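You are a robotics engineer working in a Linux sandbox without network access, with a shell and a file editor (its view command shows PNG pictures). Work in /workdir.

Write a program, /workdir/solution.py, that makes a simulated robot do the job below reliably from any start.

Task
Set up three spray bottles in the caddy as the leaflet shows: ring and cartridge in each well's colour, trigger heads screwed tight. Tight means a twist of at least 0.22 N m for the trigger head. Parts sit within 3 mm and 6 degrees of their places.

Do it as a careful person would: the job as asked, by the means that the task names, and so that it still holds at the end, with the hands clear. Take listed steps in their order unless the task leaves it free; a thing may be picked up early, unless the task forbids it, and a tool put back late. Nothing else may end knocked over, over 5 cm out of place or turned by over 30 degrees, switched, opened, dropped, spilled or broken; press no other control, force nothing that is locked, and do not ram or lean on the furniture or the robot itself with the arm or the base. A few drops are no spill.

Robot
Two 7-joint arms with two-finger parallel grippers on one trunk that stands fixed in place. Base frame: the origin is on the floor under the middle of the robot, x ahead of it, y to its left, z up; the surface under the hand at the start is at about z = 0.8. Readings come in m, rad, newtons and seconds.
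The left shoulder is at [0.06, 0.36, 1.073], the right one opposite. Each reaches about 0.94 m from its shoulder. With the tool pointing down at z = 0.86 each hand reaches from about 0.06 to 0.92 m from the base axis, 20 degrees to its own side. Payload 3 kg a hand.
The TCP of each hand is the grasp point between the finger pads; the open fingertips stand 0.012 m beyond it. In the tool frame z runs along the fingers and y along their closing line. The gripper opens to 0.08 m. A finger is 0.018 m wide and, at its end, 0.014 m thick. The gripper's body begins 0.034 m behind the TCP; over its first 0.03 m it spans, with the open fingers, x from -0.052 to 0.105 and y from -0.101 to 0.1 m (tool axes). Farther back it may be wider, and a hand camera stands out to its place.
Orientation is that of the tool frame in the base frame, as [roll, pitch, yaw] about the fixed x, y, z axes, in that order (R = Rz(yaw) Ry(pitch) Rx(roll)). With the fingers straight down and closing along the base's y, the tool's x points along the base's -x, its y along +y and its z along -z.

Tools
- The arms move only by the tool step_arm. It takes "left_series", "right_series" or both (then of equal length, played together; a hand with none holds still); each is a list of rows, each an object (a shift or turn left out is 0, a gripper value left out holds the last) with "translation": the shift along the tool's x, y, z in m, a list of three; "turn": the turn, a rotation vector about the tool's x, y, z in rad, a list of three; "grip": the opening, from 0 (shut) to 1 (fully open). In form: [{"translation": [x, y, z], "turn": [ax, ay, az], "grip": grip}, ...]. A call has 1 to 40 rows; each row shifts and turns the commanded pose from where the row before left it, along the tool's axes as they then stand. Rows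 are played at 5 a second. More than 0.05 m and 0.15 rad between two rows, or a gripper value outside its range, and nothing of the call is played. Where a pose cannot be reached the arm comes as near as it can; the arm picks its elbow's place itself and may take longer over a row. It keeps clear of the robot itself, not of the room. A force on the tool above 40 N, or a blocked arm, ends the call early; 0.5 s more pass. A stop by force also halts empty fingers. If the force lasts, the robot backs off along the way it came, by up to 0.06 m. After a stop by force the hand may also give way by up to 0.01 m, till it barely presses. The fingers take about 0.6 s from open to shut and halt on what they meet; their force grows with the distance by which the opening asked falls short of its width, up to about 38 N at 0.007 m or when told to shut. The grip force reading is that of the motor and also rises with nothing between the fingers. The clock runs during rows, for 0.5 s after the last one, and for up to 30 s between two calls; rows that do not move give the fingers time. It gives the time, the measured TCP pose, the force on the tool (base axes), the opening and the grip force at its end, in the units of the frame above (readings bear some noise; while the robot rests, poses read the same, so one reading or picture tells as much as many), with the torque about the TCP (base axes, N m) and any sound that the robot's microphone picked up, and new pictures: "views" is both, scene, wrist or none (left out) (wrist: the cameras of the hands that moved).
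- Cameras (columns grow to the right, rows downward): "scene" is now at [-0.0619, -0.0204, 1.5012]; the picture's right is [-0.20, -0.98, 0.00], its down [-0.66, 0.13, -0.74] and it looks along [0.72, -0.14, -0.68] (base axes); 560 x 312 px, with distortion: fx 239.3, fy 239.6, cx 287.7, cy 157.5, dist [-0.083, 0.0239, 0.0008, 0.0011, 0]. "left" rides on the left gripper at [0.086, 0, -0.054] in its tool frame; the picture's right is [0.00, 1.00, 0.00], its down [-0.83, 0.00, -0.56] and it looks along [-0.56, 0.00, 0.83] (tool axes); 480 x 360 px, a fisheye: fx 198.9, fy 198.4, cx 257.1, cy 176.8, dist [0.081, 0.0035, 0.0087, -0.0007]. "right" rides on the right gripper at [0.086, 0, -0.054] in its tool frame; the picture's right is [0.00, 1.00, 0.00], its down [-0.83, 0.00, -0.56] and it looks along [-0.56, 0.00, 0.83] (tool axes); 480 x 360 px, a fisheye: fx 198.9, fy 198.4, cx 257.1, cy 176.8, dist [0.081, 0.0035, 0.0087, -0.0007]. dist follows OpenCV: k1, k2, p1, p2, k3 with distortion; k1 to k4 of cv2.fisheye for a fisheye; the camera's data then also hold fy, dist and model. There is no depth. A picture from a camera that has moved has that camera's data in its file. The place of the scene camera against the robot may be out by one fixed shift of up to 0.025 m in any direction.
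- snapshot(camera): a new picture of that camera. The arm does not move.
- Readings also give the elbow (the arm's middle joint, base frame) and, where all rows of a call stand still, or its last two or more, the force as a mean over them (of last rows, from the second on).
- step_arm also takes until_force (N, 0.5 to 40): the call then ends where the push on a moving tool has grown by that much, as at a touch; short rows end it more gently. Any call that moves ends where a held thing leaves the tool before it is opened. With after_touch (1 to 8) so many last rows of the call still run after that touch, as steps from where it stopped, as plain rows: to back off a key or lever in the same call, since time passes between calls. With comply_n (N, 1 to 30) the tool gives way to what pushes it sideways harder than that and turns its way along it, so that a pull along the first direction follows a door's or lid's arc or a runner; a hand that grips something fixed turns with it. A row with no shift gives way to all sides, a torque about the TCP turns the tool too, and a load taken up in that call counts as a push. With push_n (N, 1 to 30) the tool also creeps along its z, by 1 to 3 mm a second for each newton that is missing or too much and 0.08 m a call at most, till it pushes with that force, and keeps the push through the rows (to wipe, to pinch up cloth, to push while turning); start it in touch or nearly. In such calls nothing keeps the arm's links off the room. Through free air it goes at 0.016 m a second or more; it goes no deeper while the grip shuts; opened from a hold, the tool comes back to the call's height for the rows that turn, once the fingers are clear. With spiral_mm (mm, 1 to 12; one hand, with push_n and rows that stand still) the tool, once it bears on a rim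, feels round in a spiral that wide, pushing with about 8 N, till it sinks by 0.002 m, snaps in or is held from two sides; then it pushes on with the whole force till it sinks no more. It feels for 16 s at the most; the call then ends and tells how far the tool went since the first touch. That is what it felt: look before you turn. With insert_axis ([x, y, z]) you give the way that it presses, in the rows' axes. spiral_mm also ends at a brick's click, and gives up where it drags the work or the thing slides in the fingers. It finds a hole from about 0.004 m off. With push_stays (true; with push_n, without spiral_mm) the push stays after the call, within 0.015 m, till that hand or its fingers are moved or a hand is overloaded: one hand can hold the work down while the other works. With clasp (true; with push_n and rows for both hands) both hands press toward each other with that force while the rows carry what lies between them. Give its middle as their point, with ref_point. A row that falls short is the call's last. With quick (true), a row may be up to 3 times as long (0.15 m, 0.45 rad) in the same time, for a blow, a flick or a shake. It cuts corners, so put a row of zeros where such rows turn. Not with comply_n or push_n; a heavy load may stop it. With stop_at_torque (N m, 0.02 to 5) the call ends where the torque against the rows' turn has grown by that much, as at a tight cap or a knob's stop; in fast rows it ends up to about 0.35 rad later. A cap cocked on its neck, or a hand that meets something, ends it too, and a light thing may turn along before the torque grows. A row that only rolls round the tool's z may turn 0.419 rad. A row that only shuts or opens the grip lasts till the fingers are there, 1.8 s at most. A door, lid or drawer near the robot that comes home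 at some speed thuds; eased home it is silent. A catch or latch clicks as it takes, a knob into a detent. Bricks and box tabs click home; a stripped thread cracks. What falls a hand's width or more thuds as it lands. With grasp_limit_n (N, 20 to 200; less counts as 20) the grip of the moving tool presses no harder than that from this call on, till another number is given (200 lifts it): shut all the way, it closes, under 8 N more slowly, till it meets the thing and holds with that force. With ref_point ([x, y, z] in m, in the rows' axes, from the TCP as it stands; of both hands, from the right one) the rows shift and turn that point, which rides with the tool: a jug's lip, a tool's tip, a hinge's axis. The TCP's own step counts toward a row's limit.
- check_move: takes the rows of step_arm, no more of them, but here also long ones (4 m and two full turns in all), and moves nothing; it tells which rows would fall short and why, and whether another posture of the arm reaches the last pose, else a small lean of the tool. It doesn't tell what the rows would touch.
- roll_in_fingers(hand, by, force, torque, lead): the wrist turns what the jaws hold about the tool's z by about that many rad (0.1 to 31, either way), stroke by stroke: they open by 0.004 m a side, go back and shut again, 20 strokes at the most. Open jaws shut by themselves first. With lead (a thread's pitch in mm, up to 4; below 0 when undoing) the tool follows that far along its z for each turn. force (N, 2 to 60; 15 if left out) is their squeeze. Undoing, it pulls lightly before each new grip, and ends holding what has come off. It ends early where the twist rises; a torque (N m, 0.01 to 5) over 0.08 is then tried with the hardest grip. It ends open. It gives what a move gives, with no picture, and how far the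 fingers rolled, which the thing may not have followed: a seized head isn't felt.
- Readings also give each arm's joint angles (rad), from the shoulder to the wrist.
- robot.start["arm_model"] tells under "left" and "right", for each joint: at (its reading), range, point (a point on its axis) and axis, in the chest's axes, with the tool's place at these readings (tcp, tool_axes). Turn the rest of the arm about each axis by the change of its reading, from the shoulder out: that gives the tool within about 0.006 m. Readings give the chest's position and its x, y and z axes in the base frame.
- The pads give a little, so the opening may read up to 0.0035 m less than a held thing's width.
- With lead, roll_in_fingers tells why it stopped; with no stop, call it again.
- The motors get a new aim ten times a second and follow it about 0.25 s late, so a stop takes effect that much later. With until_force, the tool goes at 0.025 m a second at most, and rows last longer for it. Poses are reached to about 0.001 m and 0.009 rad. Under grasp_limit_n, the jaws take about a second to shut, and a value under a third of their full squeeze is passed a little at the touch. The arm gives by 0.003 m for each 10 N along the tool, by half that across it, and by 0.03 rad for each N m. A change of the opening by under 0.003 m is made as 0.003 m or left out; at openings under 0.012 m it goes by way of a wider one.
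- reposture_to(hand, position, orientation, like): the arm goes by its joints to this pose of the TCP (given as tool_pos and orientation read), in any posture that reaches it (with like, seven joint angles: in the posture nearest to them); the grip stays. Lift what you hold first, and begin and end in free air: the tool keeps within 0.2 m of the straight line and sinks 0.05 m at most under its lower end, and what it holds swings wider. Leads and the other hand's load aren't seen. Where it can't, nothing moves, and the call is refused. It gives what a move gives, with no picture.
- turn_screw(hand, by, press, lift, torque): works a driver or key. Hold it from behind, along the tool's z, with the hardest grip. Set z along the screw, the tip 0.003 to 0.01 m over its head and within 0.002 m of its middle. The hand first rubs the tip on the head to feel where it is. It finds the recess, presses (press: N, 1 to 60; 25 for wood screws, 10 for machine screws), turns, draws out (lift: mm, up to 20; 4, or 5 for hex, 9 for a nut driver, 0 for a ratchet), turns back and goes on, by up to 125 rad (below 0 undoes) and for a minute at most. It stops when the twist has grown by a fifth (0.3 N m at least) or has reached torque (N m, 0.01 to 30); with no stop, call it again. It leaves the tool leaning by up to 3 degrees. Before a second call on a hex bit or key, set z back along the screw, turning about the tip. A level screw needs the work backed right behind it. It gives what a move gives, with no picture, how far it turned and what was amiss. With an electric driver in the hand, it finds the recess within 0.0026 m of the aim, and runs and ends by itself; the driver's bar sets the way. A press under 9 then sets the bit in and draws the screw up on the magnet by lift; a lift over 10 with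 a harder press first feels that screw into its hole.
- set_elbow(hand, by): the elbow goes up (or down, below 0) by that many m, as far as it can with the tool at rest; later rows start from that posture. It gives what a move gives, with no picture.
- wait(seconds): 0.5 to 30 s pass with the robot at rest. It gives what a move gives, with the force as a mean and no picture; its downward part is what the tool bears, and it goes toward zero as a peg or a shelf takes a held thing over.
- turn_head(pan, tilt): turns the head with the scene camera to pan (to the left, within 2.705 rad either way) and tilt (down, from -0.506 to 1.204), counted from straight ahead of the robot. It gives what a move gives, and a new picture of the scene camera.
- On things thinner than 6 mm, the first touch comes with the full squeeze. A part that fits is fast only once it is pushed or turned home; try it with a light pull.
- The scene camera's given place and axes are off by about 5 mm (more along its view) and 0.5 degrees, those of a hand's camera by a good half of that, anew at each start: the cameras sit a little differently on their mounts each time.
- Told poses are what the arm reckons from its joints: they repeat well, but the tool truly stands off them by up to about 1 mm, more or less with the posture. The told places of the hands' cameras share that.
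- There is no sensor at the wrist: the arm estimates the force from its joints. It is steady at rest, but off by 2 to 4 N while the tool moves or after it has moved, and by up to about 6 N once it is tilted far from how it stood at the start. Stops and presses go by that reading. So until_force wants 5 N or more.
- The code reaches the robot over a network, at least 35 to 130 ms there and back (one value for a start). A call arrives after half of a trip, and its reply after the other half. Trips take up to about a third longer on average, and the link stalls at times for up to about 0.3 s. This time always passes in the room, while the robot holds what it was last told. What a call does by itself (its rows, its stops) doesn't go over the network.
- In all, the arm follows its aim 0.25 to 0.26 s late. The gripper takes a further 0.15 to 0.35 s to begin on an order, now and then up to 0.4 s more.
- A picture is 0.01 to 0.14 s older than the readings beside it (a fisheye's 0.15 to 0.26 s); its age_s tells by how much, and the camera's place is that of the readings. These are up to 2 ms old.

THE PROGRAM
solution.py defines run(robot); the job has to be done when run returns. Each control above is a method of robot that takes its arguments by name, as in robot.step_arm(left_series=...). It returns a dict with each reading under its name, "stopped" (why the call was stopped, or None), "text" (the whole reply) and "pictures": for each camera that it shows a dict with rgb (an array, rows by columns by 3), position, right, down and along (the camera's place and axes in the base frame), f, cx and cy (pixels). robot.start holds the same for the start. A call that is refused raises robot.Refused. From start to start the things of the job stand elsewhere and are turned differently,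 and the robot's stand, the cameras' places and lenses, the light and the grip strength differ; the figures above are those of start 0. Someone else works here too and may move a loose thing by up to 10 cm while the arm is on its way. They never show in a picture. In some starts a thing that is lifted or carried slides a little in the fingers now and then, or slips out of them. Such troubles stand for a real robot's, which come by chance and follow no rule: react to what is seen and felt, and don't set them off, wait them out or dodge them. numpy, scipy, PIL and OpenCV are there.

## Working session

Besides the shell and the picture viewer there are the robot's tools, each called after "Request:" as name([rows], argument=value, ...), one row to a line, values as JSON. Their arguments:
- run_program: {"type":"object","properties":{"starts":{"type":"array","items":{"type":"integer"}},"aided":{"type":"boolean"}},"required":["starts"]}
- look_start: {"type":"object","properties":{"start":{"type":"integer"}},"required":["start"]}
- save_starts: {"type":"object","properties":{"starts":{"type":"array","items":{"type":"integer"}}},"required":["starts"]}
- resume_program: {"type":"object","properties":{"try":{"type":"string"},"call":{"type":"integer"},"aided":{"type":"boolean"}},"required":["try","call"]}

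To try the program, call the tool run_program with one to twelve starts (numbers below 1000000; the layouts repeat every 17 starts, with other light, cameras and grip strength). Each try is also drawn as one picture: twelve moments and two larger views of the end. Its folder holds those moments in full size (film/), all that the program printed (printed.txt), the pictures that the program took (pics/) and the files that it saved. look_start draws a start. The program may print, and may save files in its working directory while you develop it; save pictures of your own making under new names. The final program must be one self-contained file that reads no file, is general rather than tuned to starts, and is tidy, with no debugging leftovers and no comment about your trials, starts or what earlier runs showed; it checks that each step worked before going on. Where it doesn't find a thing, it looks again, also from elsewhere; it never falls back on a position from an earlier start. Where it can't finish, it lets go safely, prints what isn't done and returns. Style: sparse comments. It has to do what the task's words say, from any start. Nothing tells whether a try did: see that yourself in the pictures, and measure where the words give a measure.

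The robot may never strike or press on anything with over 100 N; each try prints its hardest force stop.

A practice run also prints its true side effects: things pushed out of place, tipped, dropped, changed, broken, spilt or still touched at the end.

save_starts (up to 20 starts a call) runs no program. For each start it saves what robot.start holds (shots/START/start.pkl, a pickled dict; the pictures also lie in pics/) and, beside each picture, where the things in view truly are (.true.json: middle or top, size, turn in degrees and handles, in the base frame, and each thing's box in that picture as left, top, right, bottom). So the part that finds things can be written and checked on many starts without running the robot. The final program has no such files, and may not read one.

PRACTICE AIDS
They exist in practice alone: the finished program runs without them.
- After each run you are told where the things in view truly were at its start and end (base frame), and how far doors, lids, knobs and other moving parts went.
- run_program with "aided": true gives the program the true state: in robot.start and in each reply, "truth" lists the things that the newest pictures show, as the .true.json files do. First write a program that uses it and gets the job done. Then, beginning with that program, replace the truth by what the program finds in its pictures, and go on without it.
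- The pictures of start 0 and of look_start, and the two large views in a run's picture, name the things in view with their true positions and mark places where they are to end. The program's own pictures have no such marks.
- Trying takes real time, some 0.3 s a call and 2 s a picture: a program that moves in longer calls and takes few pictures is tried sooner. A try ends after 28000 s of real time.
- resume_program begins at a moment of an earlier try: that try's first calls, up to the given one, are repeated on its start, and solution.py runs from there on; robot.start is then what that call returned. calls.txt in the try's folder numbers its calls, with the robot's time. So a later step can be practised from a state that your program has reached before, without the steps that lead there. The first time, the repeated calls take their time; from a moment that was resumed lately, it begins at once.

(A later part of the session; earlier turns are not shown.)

```bash
cd /workdir && cat src/h_eyes.py src/i_job.py
```

```text
# ---------------------------------------------------------------- getting about and looking

# Board frame: where the hands look from (x, y, height over the mat, yaw in degrees).
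SURVEY = {"right": ((0.02, 0, 0.25, 180), (0, -0.22, 0.25, 90), (-0.05, 0, 0.25, 0), (-0.03, -0.3, 0.25, 0),
                    (0, -0.27, 0.25, -90)),
          "left": ((-0.07, 0.36, 0.3, 90), (0.02, 0.3, 0.3, 180), (-0.12, 0.42, 0.3, 0), (-0.08, 0.08, 0.25, -20),
                   (-0.02, 0.2, 0.27, -90))}
SEATED = np.array([2 * MM, 2 * MM, 0.1 * MM, 0.05 * DEG, 0.05 * DEG, 0.1 * DEG])


class Scout:
    """Moves the hands clear of what is known, and keeps the scene up to date."""

    def __init__(self, robot):
        self.rig = Rig(robot)
        self.arms = self.rig.arms
        self.scene = None
        self.plan = self.grip = None  # the plan under way, and the pose of its part in the tool frame

    def held(self):
        return [] if self.grip is None else [self.plan.body]

    def load(self, arm):
        if self.grip is not None and arm is self.plan.arm:
            return carry(self.grip, self.plan.body.shape.skin[::4])
        return None

    def go(self, arm, T, q):
        begin, stops = self.rig.joints(arm), [q]
        if self.scene:
            stops = route(arm, self.scene.world(), begin, q, self.rig.width(arm), self.load(arm))
        if not stops:
            raise Trouble(f"there is no clear way for the {arm.side} arm")
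        for via in stops[:-1]:
            self.rig.swing(arm, via)
        self.rig.swing(arm, q, T)

    def park(self, arm):
        T = pose((0.3, np.sign(arm.shoulder[1]) * 0.45, 1.25)) @ DOWN
        if not within(self.rig.tool(arm), T, 20 * MM, 0.2):
            self.go(arm, T, arm.solve(T[None])[0][0])

    def travel(self, arm, T, near):
        """Takes the tool to the pose, in a posture near the given one, with the other arm out of the way."""
        for other in self.arms:
            if other is not arm:
                self.park(other)
        self.go(arm, T, arm.inverse(T[None], near[None], 15, 0)[0][0])

    def view_from(self, arms, place, yaw):
        """Looks down from the place, higher or leaning where it has to. Gives a list of one view or none."""
        for higher, tilt, arm in itertools.product((0, 0.07), (0, 12, 24, 36), arms):
            sideways = unit(np.cross(place - arm.shoulder, Z))
            T = pose(place + higher * Z) @ turn(sideways, tilt * DEG) @ turn(Z, yaw) @ DOWN
            q, strain = arm.solve(T[None])
            if not np.isfinite(strain[0]) or arm.spare_reach(T[None])[0] < 10 * MM:
                continue
            if self.scene:
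                world = self.scene.world()
                if min(world.gaps(T[None], Rig.SPAN, self.load(arm))[0], world.arm_gaps(arm, q)[0]) < 15 * MM:
                    continue
            self.travel(arm, T, q[0])
            return [self.rig.look(arm)]
        return []

    def views_around(self, point):
        arms = [self.plan.arm] if self.held() else sorted(self.arms, key=lambda arm: abs(arm.shoulder[1] - point[1]))
        height = MAT + (0.33 if self.held() else 0.21)
        return [view for yaw in np.array((-90, 0, 90, 180)) * DEG for view in self.view_from(
            arms, np.r_[point[:2] - 0.04 * np.array([np.cos(yaw), np.sin(yaw)]), height], yaw)]

    def views_all_over(self):
        board = self.scene.board.T
        arms = sorted(self.arms, key=lambda arm: self.rig.tool(arm)[0, 3], reverse=True)
        return [view for arm in arms for *place, yaw in SURVEY[arm.side]
                for view in self.view_from([arm], carry(board, np.array(place)), heading(board[:3, 0]) + yaw * DEG)]

    def find_caddy(self):
        for arm in self.arms:
            self.rig.slide(arm, [shift(Z, max(1.18 - self.rig.tool(arm)[2, 3], 0)) @ self.rig.tool(arm)])
        for y in (-0.18, 0.05, -0.35):
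            caddy, views = Body("caddy", pose((0.6, y, MAT))), self.view_from(self.arms, np.array([0.58, y, 1.22]), 0)
            if views and locate(caddy, views, yaws=range(-90, 90, 4), anew=True):
                return caddy
        raise Trouble("the caddy is not to be seen")

    def survey(self):
        """Finds the caddy, the board, the leaflet and the parts, and corrects the cameras' mounts."""
        caddy = self.find_caddy()
        board = Body("board", pose(caddy.T[:3, 3] + 35 * MM * X))
        scene = self.scene = Scene(board, caddy)
        views = self.views_all_over()
        fit([caddy, board], views, FLAT, mounts=[arm.mount for arm in self.arms])
        if not (locate(caddy, views) and locate(board, views, [caddy], range(-8, 9, 2))):
            raise Trouble("the caddy and its board are not seen well enough")
        fit([caddy, board], views, FLAT, FINE, mounts=[arm.mount for arm in self.arms])
        colours = read_labels(caddy, nearest_views(caddy, views))
        if not colours:
            raise Trouble("the labels of the wells cannot be read")
        scene.wells = [Well(caddy, place, colour) for place, colour in zip(WELLS, colours)]
        leaflet = locate_leaflet(board, [view for view in views if view.mount is self.arms[1].mount])
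        if leaflet.score > 0.45:
            scene.fixed, scene.zones = [caddy, leaflet], []
        self.find_parts(views)

    def find_parts(self, views, around=None):
        """Searches the views for the missing parts, and takes a closer look at doubtful places."""
        def sift(near):
            found, guesses = search(scene.missing(*self.held()), views, [scene.board] + scene.bodies(), scene.board, near)
            scene.loose += found
            return guesses

        scene, visited = self.scene, []
        if scene.missing(*self.held()):
            for guess in sift(around):
                if (len(visited) < (4 if around is None else 0) and guess.name in scene.missing(*self.held())
                        and all(np.linalg.norm(guess.centre - point) > 0.1 for point in visited)):
                    visited.append(guess.centre)
                    views = views + self.views_around(guess.centre)
                    sift(guess.centre)

    def review(self, around=None):
        """Looks again around a point, or all over, and brings the scene up to date."""
        scene = self.scene
        views = self.views_all_over() if around is None else self.views_around(around)

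        def in_sight(body, reach):
            return nearest_views(body, views) and (around is None or np.linalg.norm((body.centre - around)[:2]) < reach)

        caddy, board = scene.caddy.at(scene.caddy.T), scene.board.at(scene.board.T)
        if in_sight(caddy, 0.25):
            if not locate(caddy, views, scene.bodies(scene.caddy)):
                raise Trouble("the caddy is not to be seen")
            scene.move_caddy(caddy.T)
        if locate(board, views, scene.bodies(), ()):
            scene.board.T = board.T
        for body in [body for body in scene.loose if in_sight(body, 0.17)]:
            settle(body, views, [scene.board] + scene.bodies(body))
            if body.score < body.shape.enough:
                scene.loose.remove(body)
        for well in scene.wells:
            for kind, body in list(well.parts.items())[-1:]:
                if in_sight(body, 0.17) and not self.sits(body, nearest_views(body, views)):
                    del well.parts[kind]
        if "head" in scene.missing(*self.held()):
            scene.loose += self.heads_in_posts(views)[:scene.missing(*self.held()).count("head")]
        self.find_parts(views, around)

    def heads_in_posts(self, views):
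        scene, found = self.scene, []
        for post in scene.post_poses():
            if all(apart(post, body.T)[0] > 30 * MM for body in scene.loose if standing(body)):
                guesses = [Body("head", T) for T in spun([post], 36)]
                near = nearest_views(guesses[0], views)
                head = max(guesses, key=lambda guess: support(guess, near, [scene.board]))
                settle(head, views, [scene.board] + scene.bodies())
                found += [head] * (head.score > head.shape.enough)
        return found

    def track(self, body, views, slack=FLAT):
        """The body's pose, corrected by the views; it has to be about where it was."""
        others = [other for other in [self.scene.board] + self.scene.bodies() if other is not body]
        others += [held.at(views[0].tool @ self.grip) for held in self.held()]
        seen = body.at(body.T)
        fit([seen], views, slack, COARSE, others)
        body.score = support(seen, views, others)
        return seen.T if body.score > body.shape.enough else None

    def sits(self, body, views):
        T = self.track(body, views, SEATED)
        return T is not None and apart(T, body.T)[0] < 3 * MM


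# ---------------------------------------------------------------- the job

IN_HAND = np.array([4 * MM, 0.3 * MM, 4 * MM, 0.7 * DEG, 8 * DEG, 1 * DEG])
EASY = 24
TIGHT = 0.42
PATIENCE = 16


class Job(Scout):
    def __init__(self, robot):
        super().__init__(robot)
        self.focus = None  # where to look again after trouble
        self.clear = set()  # parts that the bottles will not shut in
        self.tries = 0  # of putting down the part in the hand

    def run(self):
        troubles, doubt = 0, False
        while troubles < PATIENCE and not (self.scene and self.scene.wells and self.scene.stage() is None):
            try:
                if not (self.scene and self.scene.wells):
                    self.survey()
                elif doubt:
                    self.recover()
                elif self.held():
                    self.deliver()
                else:
                    self.take(self.choose())
                doubt = False
            except Trouble as trouble:
                print(f"Trying again: {trouble}.")
                troubles, doubt = troubles + 1, True
        self.finish()

    def recover(self):
        for arm in self.arms:
            if self.rig.tool(arm)[2, 3] < MAT + 0.3:
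                self.withdraw(arm, check=False)
        if self.held() and not self.holding():
            self.grip = None
        point, self.focus = self.focus, None
        if point is not None or self.held():
            self.review(self.scene.caddy.centre if point is None else point)
        if not self.held() and (point is None or self.scene.missing()):
            self.review()

    def finish(self):
        for step in (self.let_go, lambda: self.park(self.arms[0]), lambda: self.park(self.arms[1])):
            try:
                step()
            except Trouble as trouble:
                print(f"While finishing: {trouble}.")
        if not (self.scene and self.scene.wells):
            print("Not done: the caddy was not found, so nothing is set up.")
            return
        undone = [f"{kind} of the {well.colour} well" for kind in PARTS for well in self.scene.wells
                  if kind not in well.parts]
        print(f"Not done: {', '.join(undone)}." if undone else "All three bottles are set up.")

    def let_go(self):
        if self.held():
            self.tries = PATIENCE
            self.deliver()

    # Choosing the next move

    def choose(self):
        scene, kind = self.scene, self.scene.stage()
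        self.focus = None
        if kind == "bottle":
            shut_in = [body for body in scene.loose if body.kind != kind and not self.stays_in_reach(body)]
            plan = next(filter(None, map(self.aside, shut_in)), None) or next(filter(None, map(self.unblock, shut_in)), None)
            if plan:
                return plan
        bodies = [body for body in scene.loose if body.kind == kind]
        bodies = list(filter(standing, bodies)) or bodies
        plan = cheapest(self.direct(body, scene.world(body)) for body in bodies)
        if not plan or plan.cost > EASY:
            plan = cheapest([plan] + [self.aside(body) for body in bodies if not standing(body)])
        plan = plan or next(filter(None, map(self.unblock, bodies)), None)
        if not plan:
            raise Trouble(f"no {kind} is in reach" if bodies else f"a {kind} is missing")
        return plan

    def direct(self, body, world):
        return plan_move(self.arms, world, body, self.scene.goal_for(self.arms, world, body))

    def graspable(self, body, world):
        holds = rough_holds(self.arms, world, body)
        return any(reach(arm, world, body.T[None], holds, holds.cost)[0].min(initial=np.inf) < 7 for arm in self.arms)

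    def stays_in_reach(self, body):
        if body not in self.clear and not body.moves:
            later = self.scene.later(body)
            plan = self.direct(body, later)
            if not (plan and plan.cost < EASY or self.graspable(body, later)):
                return False
        self.clear.add(body)
        return True

    def aside(self, body, avoid=()):
        """A plan that moves the body to a better place on the mat."""
        if body.moves > 2:
            return None
        world, goal = self.scene.world(body), self.scene.layby_for(self.arms, body, avoid)
        plan = plan_move(self.arms, world, body, goal)
        if goal and (not plan or plan.cost > goal.cost.min() + 9):
            plan = cheapest([plan, plan_move(self.arms, world, body, goal, rough_holds(self.arms, world, body))])
        if plan:
            plan.cost += 6 * body.moves
        return plan

    def unblock(self, body):
        """A plan that moves away a neighbour which keeps the hand from the body."""
        others = sorted((other for other in self.scene.loose if other is not body and not standing(other)),
                        key=lambda other: np.linalg.norm(other.centre - body.centre))
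        around = body.centre + MM * lathe((50, 0), (100, 0), sides=16)
        for count in range(1, min(len(others), 3) + 1):
            if self.graspable(body, self.scene.world(body, *others[:count])):
                return next(filter(None, (self.aside(other, [around]) for other in others[count - 1::-1])), None)
        return None

    # Taking a part

    def holding(self):
        return abs(self.rig.width(self.plan.arm) - self.plan.width + 1.5 * MM) < min(6 * MM, 0.6 * self.plan.width)

    def take(self, plan):
        rig, scene, arm, body = self.rig, self.scene, plan.arm, plan.body
        self.plan, self.focus, self.tries, body.T = plan, body.centre, 0, plan.pick
        way = way_out(arm, scene.world(), body.T @ plan.hold, plan.opening)[0]
        self.travel(arm, way[-1], plan.q_pick)
        rig.grip(arm, plan.opening)
        for stop in way[::-1]:
            if stop is not way[-1] and rig.slide(arm, [body.T @ inv(plan.pick) @ stop], until_force=10):
                raise Trouble(f"something is in the way above the {body.name}")
            self.aim(body, rig.look(arm))
        T = body.T @ plan.hold
        if rig.slide(arm, [T], until_force=10) and apart(rig.tool(arm), T)[0] > 2.5 * MM:
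            raise Trouble(f"the hand met something on its way to the {body.name}")
        short = (inv(rig.tool(arm)) @ T)[:3, 3] * (1, 0, 1)
        rig.play(arm, [{"grip": 0.0}])
        if not self.holding():
            rig.grip(arm, plan.opening)
            raise Trouble(f"the fingers missed the {body.name}")
        self.grip = pose(short) @ inv(plan.shut)
        scene.loose.remove(body)
        if standing(body):
            if rig.slide(arm, [shift(Z, h) @ rig.tool(arm) for h in (25 * MM, MOUTH["post"] + 25 * MM)], until_force=12):
                raise Trouble("the head does not come out of its post")
        else:
            self.withdraw(arm)

    def aim(self, body, view):
        """Corrects the pose of the part that the hand is about to take."""
        slack = FLAT * (1, 1, 1, 1, 1, 1 if SPINS[body.kind] <= 4 or lean(body.T) > 10 * DEG else 0.001)
        T = self.track(body, [view], slack)
        if T is None or not within(T, body.T, 12 * MM, 8 * DEG):
            raise Trouble(f"the {body.name} is no longer where it was")
        body.T = T

    def withdraw(self, arm, check=True):
        """Gets the hand, with what it holds, out into the open."""
        way = way_out(arm, self.scene.world(), self.rig.tool(arm), self.rig.width(arm), self.load(arm))[0]
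        stopped = self.rig.slide(arm, way, until_force=12)
        if check and (stopped or self.held() and not self.holding()):
            raise Trouble(f"the {arm.side} hand was stopped or lost its part on the way up")

    # Putting it down

    def replan(self):
        """Plans anew where to put the part in the hand: on to its goal, else somewhere safe."""
        scene, old, body = self.scene, self.plan, self.plan.body
        world, hold = scene.world(), inv(self.grip)[None]
        holds = Holds(hold, hold, np.array([old.width]), np.array([old.opening]), np.zeros(1), old.rough)
        goals = [scene.goal_for(self.arms, world, body)] * (self.tries < 4 and not old.rough and old.goal.kind != "mat")
        goals.append(scene.post_goal(self.arms, world) if standing(body) else scene.layby_for(self.arms, body))
        for goal in filter(None, goals):
            cost, q = reach(old.arm, world, goal.poses, holds, goal.cost[:, None], goal.rise)
            if np.isfinite(cost.min()):
                old.goal, old.place, old.q_place = goal, goal.poses[cost.argmin()], q[cost.argmin(), 0]
                return
        old.goal, old.place, old.q_place = Goal("mat", [body.T], 10 * MM), body.T, old.q_pick

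    def deliver(self):
        if self.tries:
            self.replan()
        self.tries += 1
        rig, scene, plan = self.rig, self.scene, self.plan
        arm, body, goal = plan.arm, plan.body, plan.goal
        self.focus = carry(plan.place, body.shape.centre)
        self.travel(arm, shift(Z, goal.rise) @ plan.place @ inv(self.grip), plan.q_place)
        self.lower(plan)
        if goal.kind == "well" and body.kind == "head":
            self.screw(arm, scene.well_at(plan.place))
        body.T = rig.tool(arm) @ self.grip
        rig.play(arm, [{"grip": float(plan.opening / Rig.SPAN)}, {}])
        self.grip = None
        if goal.kind == "well":
            well = scene.well_at(plan.place)
            body.T = well.seat(body.kind)
            well.parts[body.kind] = body
        else:
            body.T = plan.place
            body.moves += goal.kind == "mat"
            scene.loose.append(body)
        self.withdraw(arm)
        self.confirm(body, goal, rig.look(arm))

    def confirm(self, body, goal, view):
        T = self.track(body, [view], SEATED if goal.kind == "well" and body.kind != "head" else FLAT)
        if T is None:
            raise Trouble(f"the {body.name} is not where it was put")
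        body.T = T

    def check_grip(self, view):
        """Finds out whether the part has slid in the fingers."""
        body = self.plan.body.at(view.tool @ self.grip)
        if not self.holding():
            raise Trouble(f"the {body.name} slipped out of the fingers")
        seen = body.at(body.T)
        fit([seen], [view], IN_HAND, COARSE, frame=view.tool)
        seen.score = support(seen, [view])
        grip = inv(view.tool) @ seen.T
        if seen.score > support(body, [view]) + 0.03 and (body.kind == "head" or not within(grip, self.grip, 1.5 * MM, 2 * DEG)):
            self.grip = grip

    def anchored(self, plan, view):
        """The place of the plan, corrected by where the view shows what takes the part."""
        scene = self.scene
        if plan.goal.kind == "mat":
            return plan.place
        anchor = scene.board if plan.goal.kind == "post" else scene.caddy
        T = self.track(anchor, [view], FLAT * 0.2)
        if T is None:
            raise Trouble(f"the {anchor.name} is no longer where it was")
        place = T @ inv(anchor.T) @ plan.place
        if anchor is scene.board:
            anchor.T = T
            return place
        scene.move_caddy(T)
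        bottle = scene.well_at(place).parts.get("bottle")
        T = bottle and self.track(bottle, [view], SEATED)
        if T is not None:
            place, bottle.T = T @ inv(bottle.T) @ place, T
        return place

    def lower(self, plan):
        """Lowers the part in the hand into its place."""
        rig, arm, goal = self.rig, plan.arm, plan.goal
        for _ in range(3):
            view = rig.look(arm)
            self.check_grip(view)
            plan.place = self.anchored(plan, view)
            T = plan.place @ inv(self.grip)
            over = shift(Z, goal.mouth + 5 * MM) @ T
            if not rig.slide(arm, [over], until_force=8):
                heights = (goal.mouth + 5 * MM, goal.mouth - 5 * MM, min(20 * MM, goal.mouth - 5 * MM), -0.5 * MM)
                rig.slide(arm, [shift(Z, h) @ T for h in heights], MM * np.array([5, 2.5, 5, 3]), until_force=7)
            if rig.tool(arm)[2, 3] - T[2, 3] < (8 * MM if goal.kind == "mat" else 2.5 * MM):
                return
            rig.slide(arm, [shift(Z, 8 * MM) @ rig.tool(arm), shift(Z, goal.rise) @ T], 20 * MM)
        raise Trouble(f"the {plan.body.name} does not go into its place")

    # Screwing a head on

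    def regrip(self, arm, height):
        """Lets go of the head, turns the hand back by half a turn above it, and takes it again at the height."""
        now = self.rig.tool(arm)[2, 3]
        rows = [{"grip": 0.5}, {}, {}] + [{"translation": [0, 0, (now - height - 34 * MM) / 2]}] * 2 + [{}]
        rows += [{"turn": [0, 0, -np.pi / 8]}] * 8 + [{}] + [{"translation": [0, 0, 34 * MM / 3]}] * 3 + [{}, {"grip": 0.0}]
        if self.rig.play(arm, rows) or not self.holding():
            raise Trouble("the fingers lost the head while screwing it on")

    def twist(self, arm, angle, step, **options):
        """Turns the head clockwise under a light push; tells how far it went and whether it was stopped."""
        before, count = self.rig.joints(arm)[6], int(angle / step) + 1
        stopped = self.rig.play(arm, [{"turn": [0, 0, angle / count]}] * count, push_n=10, **options)
        return self.rig.joints(arm)[6] - before, stopped

    def tighten(self, arm):
        """Turns on in small steps while the twist grows; tells whether it got tight."""
        for step in range(6):
            self.rig.play(arm, [{"turn": [0, 0, 1.7 * DEG]}, {}, {}], push_n=10)
            torque = self.rig.read(arm, "torque")[2]
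            if torque > TIGHT or torque < 0.1 * step:
                return torque > TIGHT
        return False

    def screw(self, arm, well):
        rig, scene, turned = self.rig, self.scene, 0.0
        seat = well.seat("head")[2, 3] + HOLDS["standing head"].T[0, 2, 3]
        while turned < scene.thread + 2 * np.pi:
            room, quick = arm.high[6] - 0.13 - rig.joints(arm)[6], scene.thread - 35 * DEG - turned
            if room < (0.15 if quick > 0.1 else 0.8):
                self.regrip(arm, seat + THREAD_TRAVEL * max(1 - turned / scene.thread, 0))
                continue
            angle, step = (min(room, quick), 0.2) if quick > 0.1 else (min(room - 0.3, 1.5), 0.05)
            gone, stopped = self.twist(arm, angle, step, stop_at_torque=0.3)
            turned += gone
            if stopped and self.tighten(arm):
                return
        raise Trouble("the head does not get tight")


def run(robot):
    Job(robot).run()
```

```bash
cd /workdir && cat src/a_geom.py src/b_vision.py
```

```text
"""Sets up three spray bottles in the caddy: bottles, rings, cartridges, then trigger heads."""
import itertools

import cv2
import numpy as np
from scipy.spatial import ConvexHull, cKDTree
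from scipy.spatial.transform import Rotation

MM = 0.001
DEG = np.pi / 180
X, Y, Z = np.eye(3)
COUNTER = 0.800
MAT = COUNTER + 12 * MM
COLOURS = ("red", "green", "blue")
PARTS = ("bottle", "ring", "cartridge", "head")
CHANNEL = {"red": 0, "green": 1, "blue": 2, "white": 3, "dark": 4}


# ---------------------------------------------------------------- poses

def pose(p=(0, 0, 0), R=np.eye(3)):
    T = np.eye(4)
    T[:3, :3], T[:3, 3] = R, p
    return T


def turn(axis, angle):
    """A turn about the axis, or a stack of them for a row of angles."""
    T = np.tile(np.eye(4), np.shape(angle) + (1, 1))
    T[..., :3, :3] = Rotation.from_rotvec(np.multiply.outer(angle, axis)).as_matrix()
    return T


def shift(axis, distance):
    steps = np.multiply.outer(distance, axis)
    T = np.tile(np.eye(4), steps.shape[:-1] + (1, 1))
    T[..., :3, 3] = steps
    return T


def twist(d):
    return pose(d[:3], Rotation.from_rotvec(d[3:]).as_matrix())


def inv(T):
    return np.linalg.inv(T)


def carry(T, points):
    return points @ T[..., :3, :3].swapaxes(-1, -2) + (T[:3, 3] if T.ndim == 2 else T[:, None, :3, 3])


def unit(v):
    return v / np.maximum(np.linalg.norm(v, axis=-1, keepdims=True), 1e-12)


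def rotvec(R):
    return Rotation.from_matrix(R).as_rotvec()


def heading(v):
    return np.arctan2(v[..., 1], v[..., 0])


def wrap(angle, period=2 * np.pi):
    return (angle + period / 2) % period - period / 2


def lean(T):
    return np.arccos(np.clip(T[..., 2, 2], -1, 1))


DOWN = turn(Y, np.pi)


# ---------------------------------------------------------------- shapes (given in mm)

def lathe(*profile, sides=24):
    a = np.arange(sides) * 2 * np.pi / sides
    return np.vstack([np.c_[r * np.cos(a), r * np.sin(a), np.full(sides, z)] for r, z in profile])


def block(x, y, z):
    return np.array(list(itertools.product(x, y, z)), float)


def slab(half, *outline):
    return np.array([(x, y, z) for x, z in outline for y in (-half, half)], float)


def rounded(half, r, z):
    a = (np.arange(16) - np.arange(16) // 4) * np.pi / 6
    corner = np.repeat([(1, 1), (-1, 1), (-1, -1), (1, -1)], 4, axis=0) * (half - r)
    return np.c_[corner + r * np.c_[np.cos(a), np.sin(a)], np.full(16, z)]


def square(half, x, y, z):
    return np.array([(x + a * half, y + b * half, z) for a, b in ((1, 1), (-1, 1), (-1, -1), (1, -1))])


def along(a, b, step):
    n = max(1, int(round(np.linalg.norm(b - a) / step)))
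    return a + (b - a) * ((np.arange(n) + 0.5) / n)[:, None]


class Piece:
    """A convex solid of one tone. Holes are outlines on its top face, darker than the face."""

    def __init__(self, points, tone, holes=(), creases=False, clear=False):
        self.hull = ConvexHull(points * MM)
        self.corners = self.hull.points[self.hull.vertices]
        self.planes = np.unique(np.round(self.hull.equations, 7), axis=0)
        self.centre = self.corners.mean(0)
        self.radius = np.linalg.norm(self.corners - self.centre, axis=1).max()
        self.tone, self.holes, self.creases, self.clear = tone, holes, creases, clear

    def edges(self, step):
        """Rows of point, tangent, the two face normals, the way out of the tone, crease flag."""
        hull = self.hull
        for i, near in enumerate(hull.neighbors):
            for k, j in enumerate(near):
                n1, n2 = hull.equations[i, :3], hull.equations[j, :3]
                if i < j and n1 @ n2 < 0.9999:
                    a, b = hull.points[np.delete(hull.simplices[i], k)]
                    for p in along(a, b, step):
                        yield np.r_[p, unit(b - a), n1, n2, unit(n1 + n2), self.creases and n1 @ n2 < 0.6]
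        for hole in self.holes:
            for a, b in zip(hole * MM, np.roll(hole, -1, 0) * MM):
                for p in along(a, b, step):
                    yield np.r_[p, unit(b - a), Z, -Z, np.cross(Z, unit(b - a)), 2]

    def skin(self, step):
        points = []
        for a, b, c in self.hull.points[self.hull.simplices]:
            n = int(max(np.linalg.norm(u - v) for u, v in ((a, b), (b, c), (c, a))) / step * 1.5) + 1
            i, j = np.triu_indices(n + 1)
            points.append(a + np.outer(i, b - a) / n + np.outer(j - i, c - a) / n)
        points = np.vstack([self.corners] + points)
        return points[np.unique(np.floor(points / step), axis=0, return_index=True)[1]]

    def depth(self, points):
        return -(points @ self.planes[:, :3].T + self.planes[:, 3]).max(-1)

    def hides(self, eye, points, near=1.2 * MM):
        """Whether the lines from the points to the eye pass through the solid."""
        height = points @ self.planes[:, :3].T + self.planes[:, 3]
        slope = unit(eye - points) @ self.planes[:, :3].T
        with np.errstate(divide="ignore", invalid="ignore"):
            t = -(height + 0.1 * MM) / slope
        enter = np.where(slope < 0, t, -np.inf).max(1)
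        leave = np.where(slope >= 0, t, np.inf).min(1)
        return (leave > enter) & (leave > near) & (enter < np.linalg.norm(eye - points, axis=1))


class Shape:
    def __init__(self, pieces, step):
        self.pieces = pieces
        rows = []
        for piece in pieces:
            own = np.array([np.r_[row, CHANNEL.get(piece.tone, -1)] for row in piece.edges(step * MM)])
            for other in pieces:
                if other is not piece and other.tone == piece.tone:
                    own = own[other.depth(own[:, :3]) < -0.3 * MM]
            rows.append(own)
        rows = np.vstack(rows)
        self.point, self.tangent, self.face1, self.face2, self.out = rows[:, :15].reshape(-1, 5, 3).swapaxes(0, 1)
        self.mark, self.channel = rows[:, 15].astype(int), rows[:, 16].astype(int)
        self.corners = np.vstack([piece.corners for piece in pieces])
        self.centre = (self.corners.min(0) + self.corners.max(0)) / 2
        self.radius = np.linalg.norm(self.corners - self.centre, axis=1).max()
        self.middle = np.average([p.centre for p in pieces], 0, [p.hull.volume for p in pieces])
        self.opaque = not any(piece.clear for piece in pieces)
        self.enough = 0.5 if self.opaque else 0.38
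        self.skin = np.vstack([piece.skin(max(4, min(step, 8)) * MM) for piece in pieces if piece.radius < 0.3])

    def hides(self, eye, points):
        hidden = np.zeros(len(points), bool)
        ray = unit(eye - points)
        for piece in self.pieces:
            close = np.linalg.norm(np.cross(piece.centre - points, ray), axis=1) < piece.radius
            if close.any() and not piece.clear:
                hidden[close] |= piece.hides(eye, points[close])
        return hidden

    def outline(self, eye):
        """The edge samples seen from the eye, and which of them border the tone."""
        first, second = (np.sum((eye - self.point) * face, 1) > 0 for face in (self.face1, self.face2))
        rim = np.where(self.mark == 2, first, first != second)
        seen = np.flatnonzero(rim | (first & second & (self.mark == 1)))
        seen = seen[~self.hides(eye, self.point[seen])]
        return seen, rim[seen]


def ring_shape(colour):
    wall = lathe((14.5, 0), (21.9, 0), (14.5, 12.5), (21.9, 12.5)).reshape(4, 24, 3)
    return Shape([Piece(wall[:, [k - 2, k - 1, k]].reshape(-1, 3), colour, creases=True) for k in range(0, 24, 2)], 3.5)


def cartridge_shape(colour):
    return Shape([Piece(lathe((10.2, 0.5), (10.2, 46.3)), colour),
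                  Piece(lathe((14, 46.3), (14, 48.8)), "white", holes=[lathe((3.1, 48.8), sides=12)])], 3)


def post_pieces(foot):
    return [Piece(lathe((7.7, 0), (7.7, 103), sides=16) + foot, "grey"),
            Piece(lathe((14, 103), (14, 114.5), sides=16) + foot, "grey", creases=True,
                  holes=[lathe((3.9, 114.5), sides=12) + foot])]


POSTS = [np.array([115, y, 114.5]) for y in (-120, 0, 120)]
WELLS = [np.array([0, y, 40.8]) for y in (100, 0, -100)]
SHAPES = {
    "bottle": Shape([
        Piece(np.vstack([rounded(22.8, 6.5, 0), rounded(24.6, 8.2, 1.8), rounded(24.6, 8.2, 84.6),
                         rounded(22.8, 6.5, 86.4)]), "glass", clear=True),
        Piece(lathe((18, 86.4), (18, 86.9)), "white"),
        Piece(lathe((13.8, 86.4), (13.8, 116.2)), "white", holes=[lathe((11.4, 116.2))])], 4),
    "head": Shape([
        Piece(lathe((2, 0), (2, 94.6), sides=12), "white"),
        Piece(lathe((17.9, 94.6), (17.9, 113)), "white"),
        Piece(lathe((11.5, 113), (11.5, 133)), "white"),
        Piece(slab(10.4, (-23.7, 140), (-23.7, 145.4), (-10, 153.2), (37.4, 154.9), (37.4, 137.8),
                   (11.2, 131.9), (-12.9, 131.9)), "white"),
        Piece(block((37.4, 50.7), (-6.4, 6.4), (142, 153)), "grey"),
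        Piece(slab(4.8, (24.7, 137.8), (36.2, 137.8), (49, 108.2), (45, 105.6)), "grey")], 4),
    "caddy": Shape([Piece(block((-36, 36), (-145, 145), (0, 40.8)), "white", creases=True,
                          holes=[square(26, *well) for well in WELLS])], 7),
    "board": Shape([Piece(block((-158.4, 158.4), (-389.4, 389.4), (-0.5, 0)), "dark")]
                   + [piece for post in POSTS for piece in post_pieces(post * (1, 1, 0))], 14),
    "leaflet": Shape([Piece(slab(208, (-96, 2), (51, 2), (55, 267)), "grey", creases=True),
                      Piece(block((-96, 98), (-208, 208), (0, 2)), "grey")], 12),
}
SHAPES["board"].skin = MM * np.vstack([lathe(*((14, z) for z in np.linspace(4, 114.5, 15)), (7, 114.5), sides=14)
                                       + post * (1, 1, 0) for post in POSTS])
for _colour in COLOURS:
    SHAPES[_colour + " ring"] = ring_shape(_colour)
    SHAPES[_colour + " cartridge"] = cartridge_shape(_colour)


class Body:
    def __init__(self, name, T):
        self.name, self.T, self.shape = name, T, SHAPES[name]
        self.kind = name.split()[-1]
        self.views, self.score, self.moves = [], 0.0, 0

    @property
    def centre(self):
        return carry(self.T, self.shape.centre)

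    @property
    def skin(self):
        return carry(self.T, self.shape.skin)

    def at(self, T):
        return Body(self.name, T)

    def hides(self, eye, points):
        back = inv(self.T)
        return self.shape.hides(carry(back, eye), carry(back, points))


# ---------------------------------------------------------------- pictures

def hand_pieces(opening):
    pieces = [Piece(block((-22, 22), (-104, 104), (-110, -33)), "grey")]
    gap = opening / MM / 2
    for side in (-1, 1):
        tip = block((-10.5, 10.5), (gap - 0.5, gap + 15), (-6, 14))
        root = block((-14, 14), (gap + 6, gap + 30), (-36, -20))
        pieces.append(Piece(np.vstack([tip, root]) * (1, side, 1), "grey"))
    return pieces


class View:
    """A picture of a hand's fisheye; `mount` is that camera's correction, shared by its views."""

    def __init__(self, picture, tool, opening, mount):
        axes = Rotation.from_matrix(np.c_[picture["right"], picture["down"], picture["along"]]).as_matrix()
        self.told, self.tool, self.mount = pose(picture["position"], axes), tool, mount
        self.focus = np.array([picture["f"], picture["fy"]])
        self.middle = np.array([picture["cx"], picture["cy"]])
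        self.dist = np.r_[np.asarray(picture["dist"])[::-1], 1]
        rgb = np.asarray(picture["rgb"], np.float32)
        self.valid = self.free_pixels(rgb.shape, opening)
        self.develop(rgb)

    def free_pixels(self, size, opening):
        v, u = np.mgrid[1.5:size[0]:4, 1.5:size[1]:4]
        flat = (np.c_[u.ravel(), v.ravel()] - self.middle) / self.focus
        table = np.linspace(0, 1.4, 100)
        angle = np.interp(np.linalg.norm(flat, axis=1), table * np.polyval(self.dist, table ** 2), table)
        in_tool = inv(self.tool) @ self.told
        far = carry(in_tool, np.c_[unit(flat) * np.sin(angle)[:, None], np.cos(angle)])
        free = angle < 62 * DEG
        for piece in hand_pieces(opening):
            free &= ~piece.hides(in_tool[:3, 3], far)
        free = cv2.resize(free.reshape(u.shape).astype(np.float32), size[1::-1])
        free[:3], free[-3:], free[:, :3], free[:, -3:] = 0, 0, 0, 0
        return (free > 0.9).astype(np.float32)

    def develop(self, rgb):
        pixels = rgb[self.valid > 0]
        grey = pixels[np.ptp(pixels, axis=1) < 0.25 * pixels.max(1)]
        rgb = rgb / grey.mean(0)
        rgb /= np.percentile(rgb.mean(2)[self.valid > 0], 92)
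        self.rgb = cv2.GaussianBlur(rgb, (0, 0), 0.6).astype(np.float32)
        low, middle, high = np.moveaxis(np.sort(self.rgb, 2), 2, 0)
        hues = np.clip(2.5 * (self.rgb - middle[..., None]) / (high[..., None] + 0.15) - 0.15, 0, 1)
        self.tones = np.dstack([hues, np.minimum(low, 1.3), 1 - np.minimum(high, 1.0)])
        steps = np.linalg.norm(self.rgb[:, 1:] - self.rgb[:, :-1], axis=2)
        self.grain = np.percentile(steps[self.valid[:, 1:] > 0], 35)

    @property
    def T(self):
        return self.told @ twist(self.mount)

    def project(self, points):
        T = self.T
        q = (points - T[:3, 3]) @ T[:3, :3]
        r = np.hypot(q[..., 0], q[..., 1]) + 1e-9
        angle = np.minimum(np.arctan2(r, q[..., 2]), 1.5)
        return q[..., :2] * (angle * np.polyval(self.dist, angle ** 2) / r)[..., None] * self.focus + self.middle


def sample(image, uv, how=cv2.INTER_LINEAR):
    return cv2.remap(image, uv.astype(np.float32), None, how)


class Edges:
    """Where a body's edges should lie in a view, and where the picture has them."""

    def __init__(self, body, view, reach, others=()):
        shape, eye = body.shape, view.T[:3, 3]
        seen, rim = shape.outline(carry(inv(body.T), eye))
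        self.total = len(seen)
        points = carry(body.T, shape.point[seen])
        uv = view.project(points)
        keep = sample(view.valid, uv[:, None])[:, 0] > 0.99 if len(seen) else np.zeros(0, bool)
        for other in others:
            if keep.any() and np.linalg.norm(np.cross(other.centre - eye, unit(body.centre - eye))) < (
                    other.shape.radius + shape.radius):
                keep[keep] = ~other.hides(eye, points[keep])
        self.count = keep.sum()
        if self.count < 6:
            self.count = 0
            return
        seen, rim, uv, self.points = seen[keep], rim[keep], uv[keep], points[keep]
        slope = (view.project(self.points[:, None] + 1e-5 * np.eye(3)) - uv[:, None]) / 1e-5
        run, out = (np.einsum("ni,nij->nj", v[seen] @ body.T[:3, :3].T, slope) for v in (shape.tangent, shape.out))
        self.length = np.linalg.norm(run, axis=1) / np.linalg.norm(slope, axis=(1, 2)) * np.sqrt(2)
        run = unit(run)
        normal = run[:, ::-1] * (1, -1)
        normal *= np.where(np.sum(normal * out, 1) < 0, -1, 1)[:, None]
        self.slope = np.einsum("nij,nj->ni", slope, normal)
        self.uv, self.normal = uv, normal
        self.trace(view, run, np.where(rim, shape.channel[seen], -1), reach)

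    def trace(self, view, run, channel, reach):
        steps = np.arange(-np.ceil(reach) - 1.5, np.ceil(reach) + 1.6, 0.5)
        line = self.uv[:, None] + steps[:, None] * self.normal[:, None]
        rgb = sum(sample(view.rgb, line + s * run[:, None], cv2.INTER_CUBIC) for s in (-1, 0, 1)) / 3
        strength = np.linalg.norm(rgb[:, 2:] - rgb[:, :-2], axis=2)
        tones = np.dstack([sample(view.tones[..., :4], line), sample(view.tones[..., 4], line)])
        tone = tones[np.arange(self.count), :, channel]
        falls = (tone[:, :-2] > tone[:, 2:]) | (channel < 0)[:, None]
        rows, steps = np.arange(self.count), steps[2:-2]
        inner = strength[:, 1:-1]
        peak = (inner >= strength[:, :-2]) & (inner > strength[:, 2:])
        merit = peak * np.where(falls[:, 1:-1], 1, np.where(channel < 3, 0.05, 0.2)[:, None])
        merit = merit * np.sqrt(inner) * np.exp(-0.7 * (steps / reach) ** 2)
        best = merit.argmax(1)
        a, b, c = (strength[rows, best + k] for k in range(3))
        self.miss = steps[best] + 0.25 * (a - c) / np.minimum(a - 2 * b + c, -1e-6)
        self.trust = (merit[rows, best] > 0) * b ** 2 / (b ** 2 + (2.5 * view.grain) ** 2) * np.minimum(self.length, 1)
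        self.trust *= np.where(falls[rows, best + 1], 1, np.where(channel < 3, 0.05, 0.5))


def support(body, views, others=()):
    """The share of the body's visible edges that the pictures bear out."""
    found = expected = 0.0
    for view in views:
        edges = Edges(body, view, 3, others)
        if edges.count:
            weight = 1 / np.linalg.norm(body.centre - view.T[:3, 3]) ** 2
            found += weight * np.sum(edges.trust * np.exp(-(edges.miss / 0.9) ** 2))
            expected += weight * np.minimum(edges.length, 1).sum()
    return found / expected if expected else 0.0


FLAT = np.array([20 * MM, 20 * MM, 0.1 * MM, 0.05 * DEG, 0.05 * DEG, 20 * DEG])
FREE = np.array([20 * MM, 20 * MM, 10 * MM, 15 * DEG, 15 * DEG, 20 * DEG])
MOUNT = np.array([2.5 * MM, 2.5 * MM, 3 * MM, 0.3 * DEG, 0.3 * DEG, 0.3 * DEG])
COARSE, FINE = (6, 5, 4, 3, 2, 2, 1.5), (3, 2, 2, 1.5)


def fit(bodies, views, slack, reaches=COARSE, others=(), frame=None, mounts=()):
    """Moves the bodies, and the given camera mounts, till the edges match the pictures.

    The slack tells how far a body may shift and turn, about the frame's origin and axes.
    """
    size = 6 * (len(bodies) + len(mounts))
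    spread = np.r_[np.broadcast_to(slack, (len(bodies), 6)).ravel(), np.tile(MOUNT, len(mounts))]
    frames = [pose(body.centre) if frame is None else frame for body in bodies]
    begin = [body.T for body in bodies]
    state = np.r_[np.zeros(6 * len(bodies)), np.ravel(mounts)]
    for reach in reaches:
        blocks = []
        for (i, body), view in itertools.product(enumerate(bodies), views):
            edges = Edges(body, view, reach, [b for b in (*bodies, *others) if b is not body])
            if not edges.count:
                continue
            J = np.zeros((edges.count, size))
            pivots = [(i, frames[i] @ pose(state[6 * i:6 * i + 3]), 1)]
            pivots += [(len(bodies) + k, view.T, -1) for k, mount in enumerate(mounts) if mount is view.mount]
            for k, F, sign in pivots:
                lever = np.cross(edges.points - F[:3, 3], edges.slope)
                J[:, 6 * k:6 * k + 6] = sign * np.c_[edges.slope @ F[:3, :3], lever @ F[:3, :3]]
            blocks.append((J, edges.miss, edges.trust))
        if not blocks:
            return
        J, miss, trust = (np.concatenate(part) for part in zip(*blocks))
        step = np.zeros(size)
        for scale in (reach, reach / 2, reach / 3):
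            weight = trust / (1 + ((miss - J @ step) / scale) ** 2) ** 2 / (0.25 * reach + 0.4) ** 2
            step = np.linalg.solve((J.T * weight) @ J + np.diag(spread ** -2),
                                   J.T @ (weight * miss) - state / spread ** 2)
        state += step
        for i, body in enumerate(bodies):
            body.T = frames[i] @ twist(state[6 * i:6 * i + 6]) @ inv(frames[i]) @ begin[i]
        for mount, value in zip(mounts, state[6 * len(bodies):].reshape(-1, 6)):
            mount[:] = value
```

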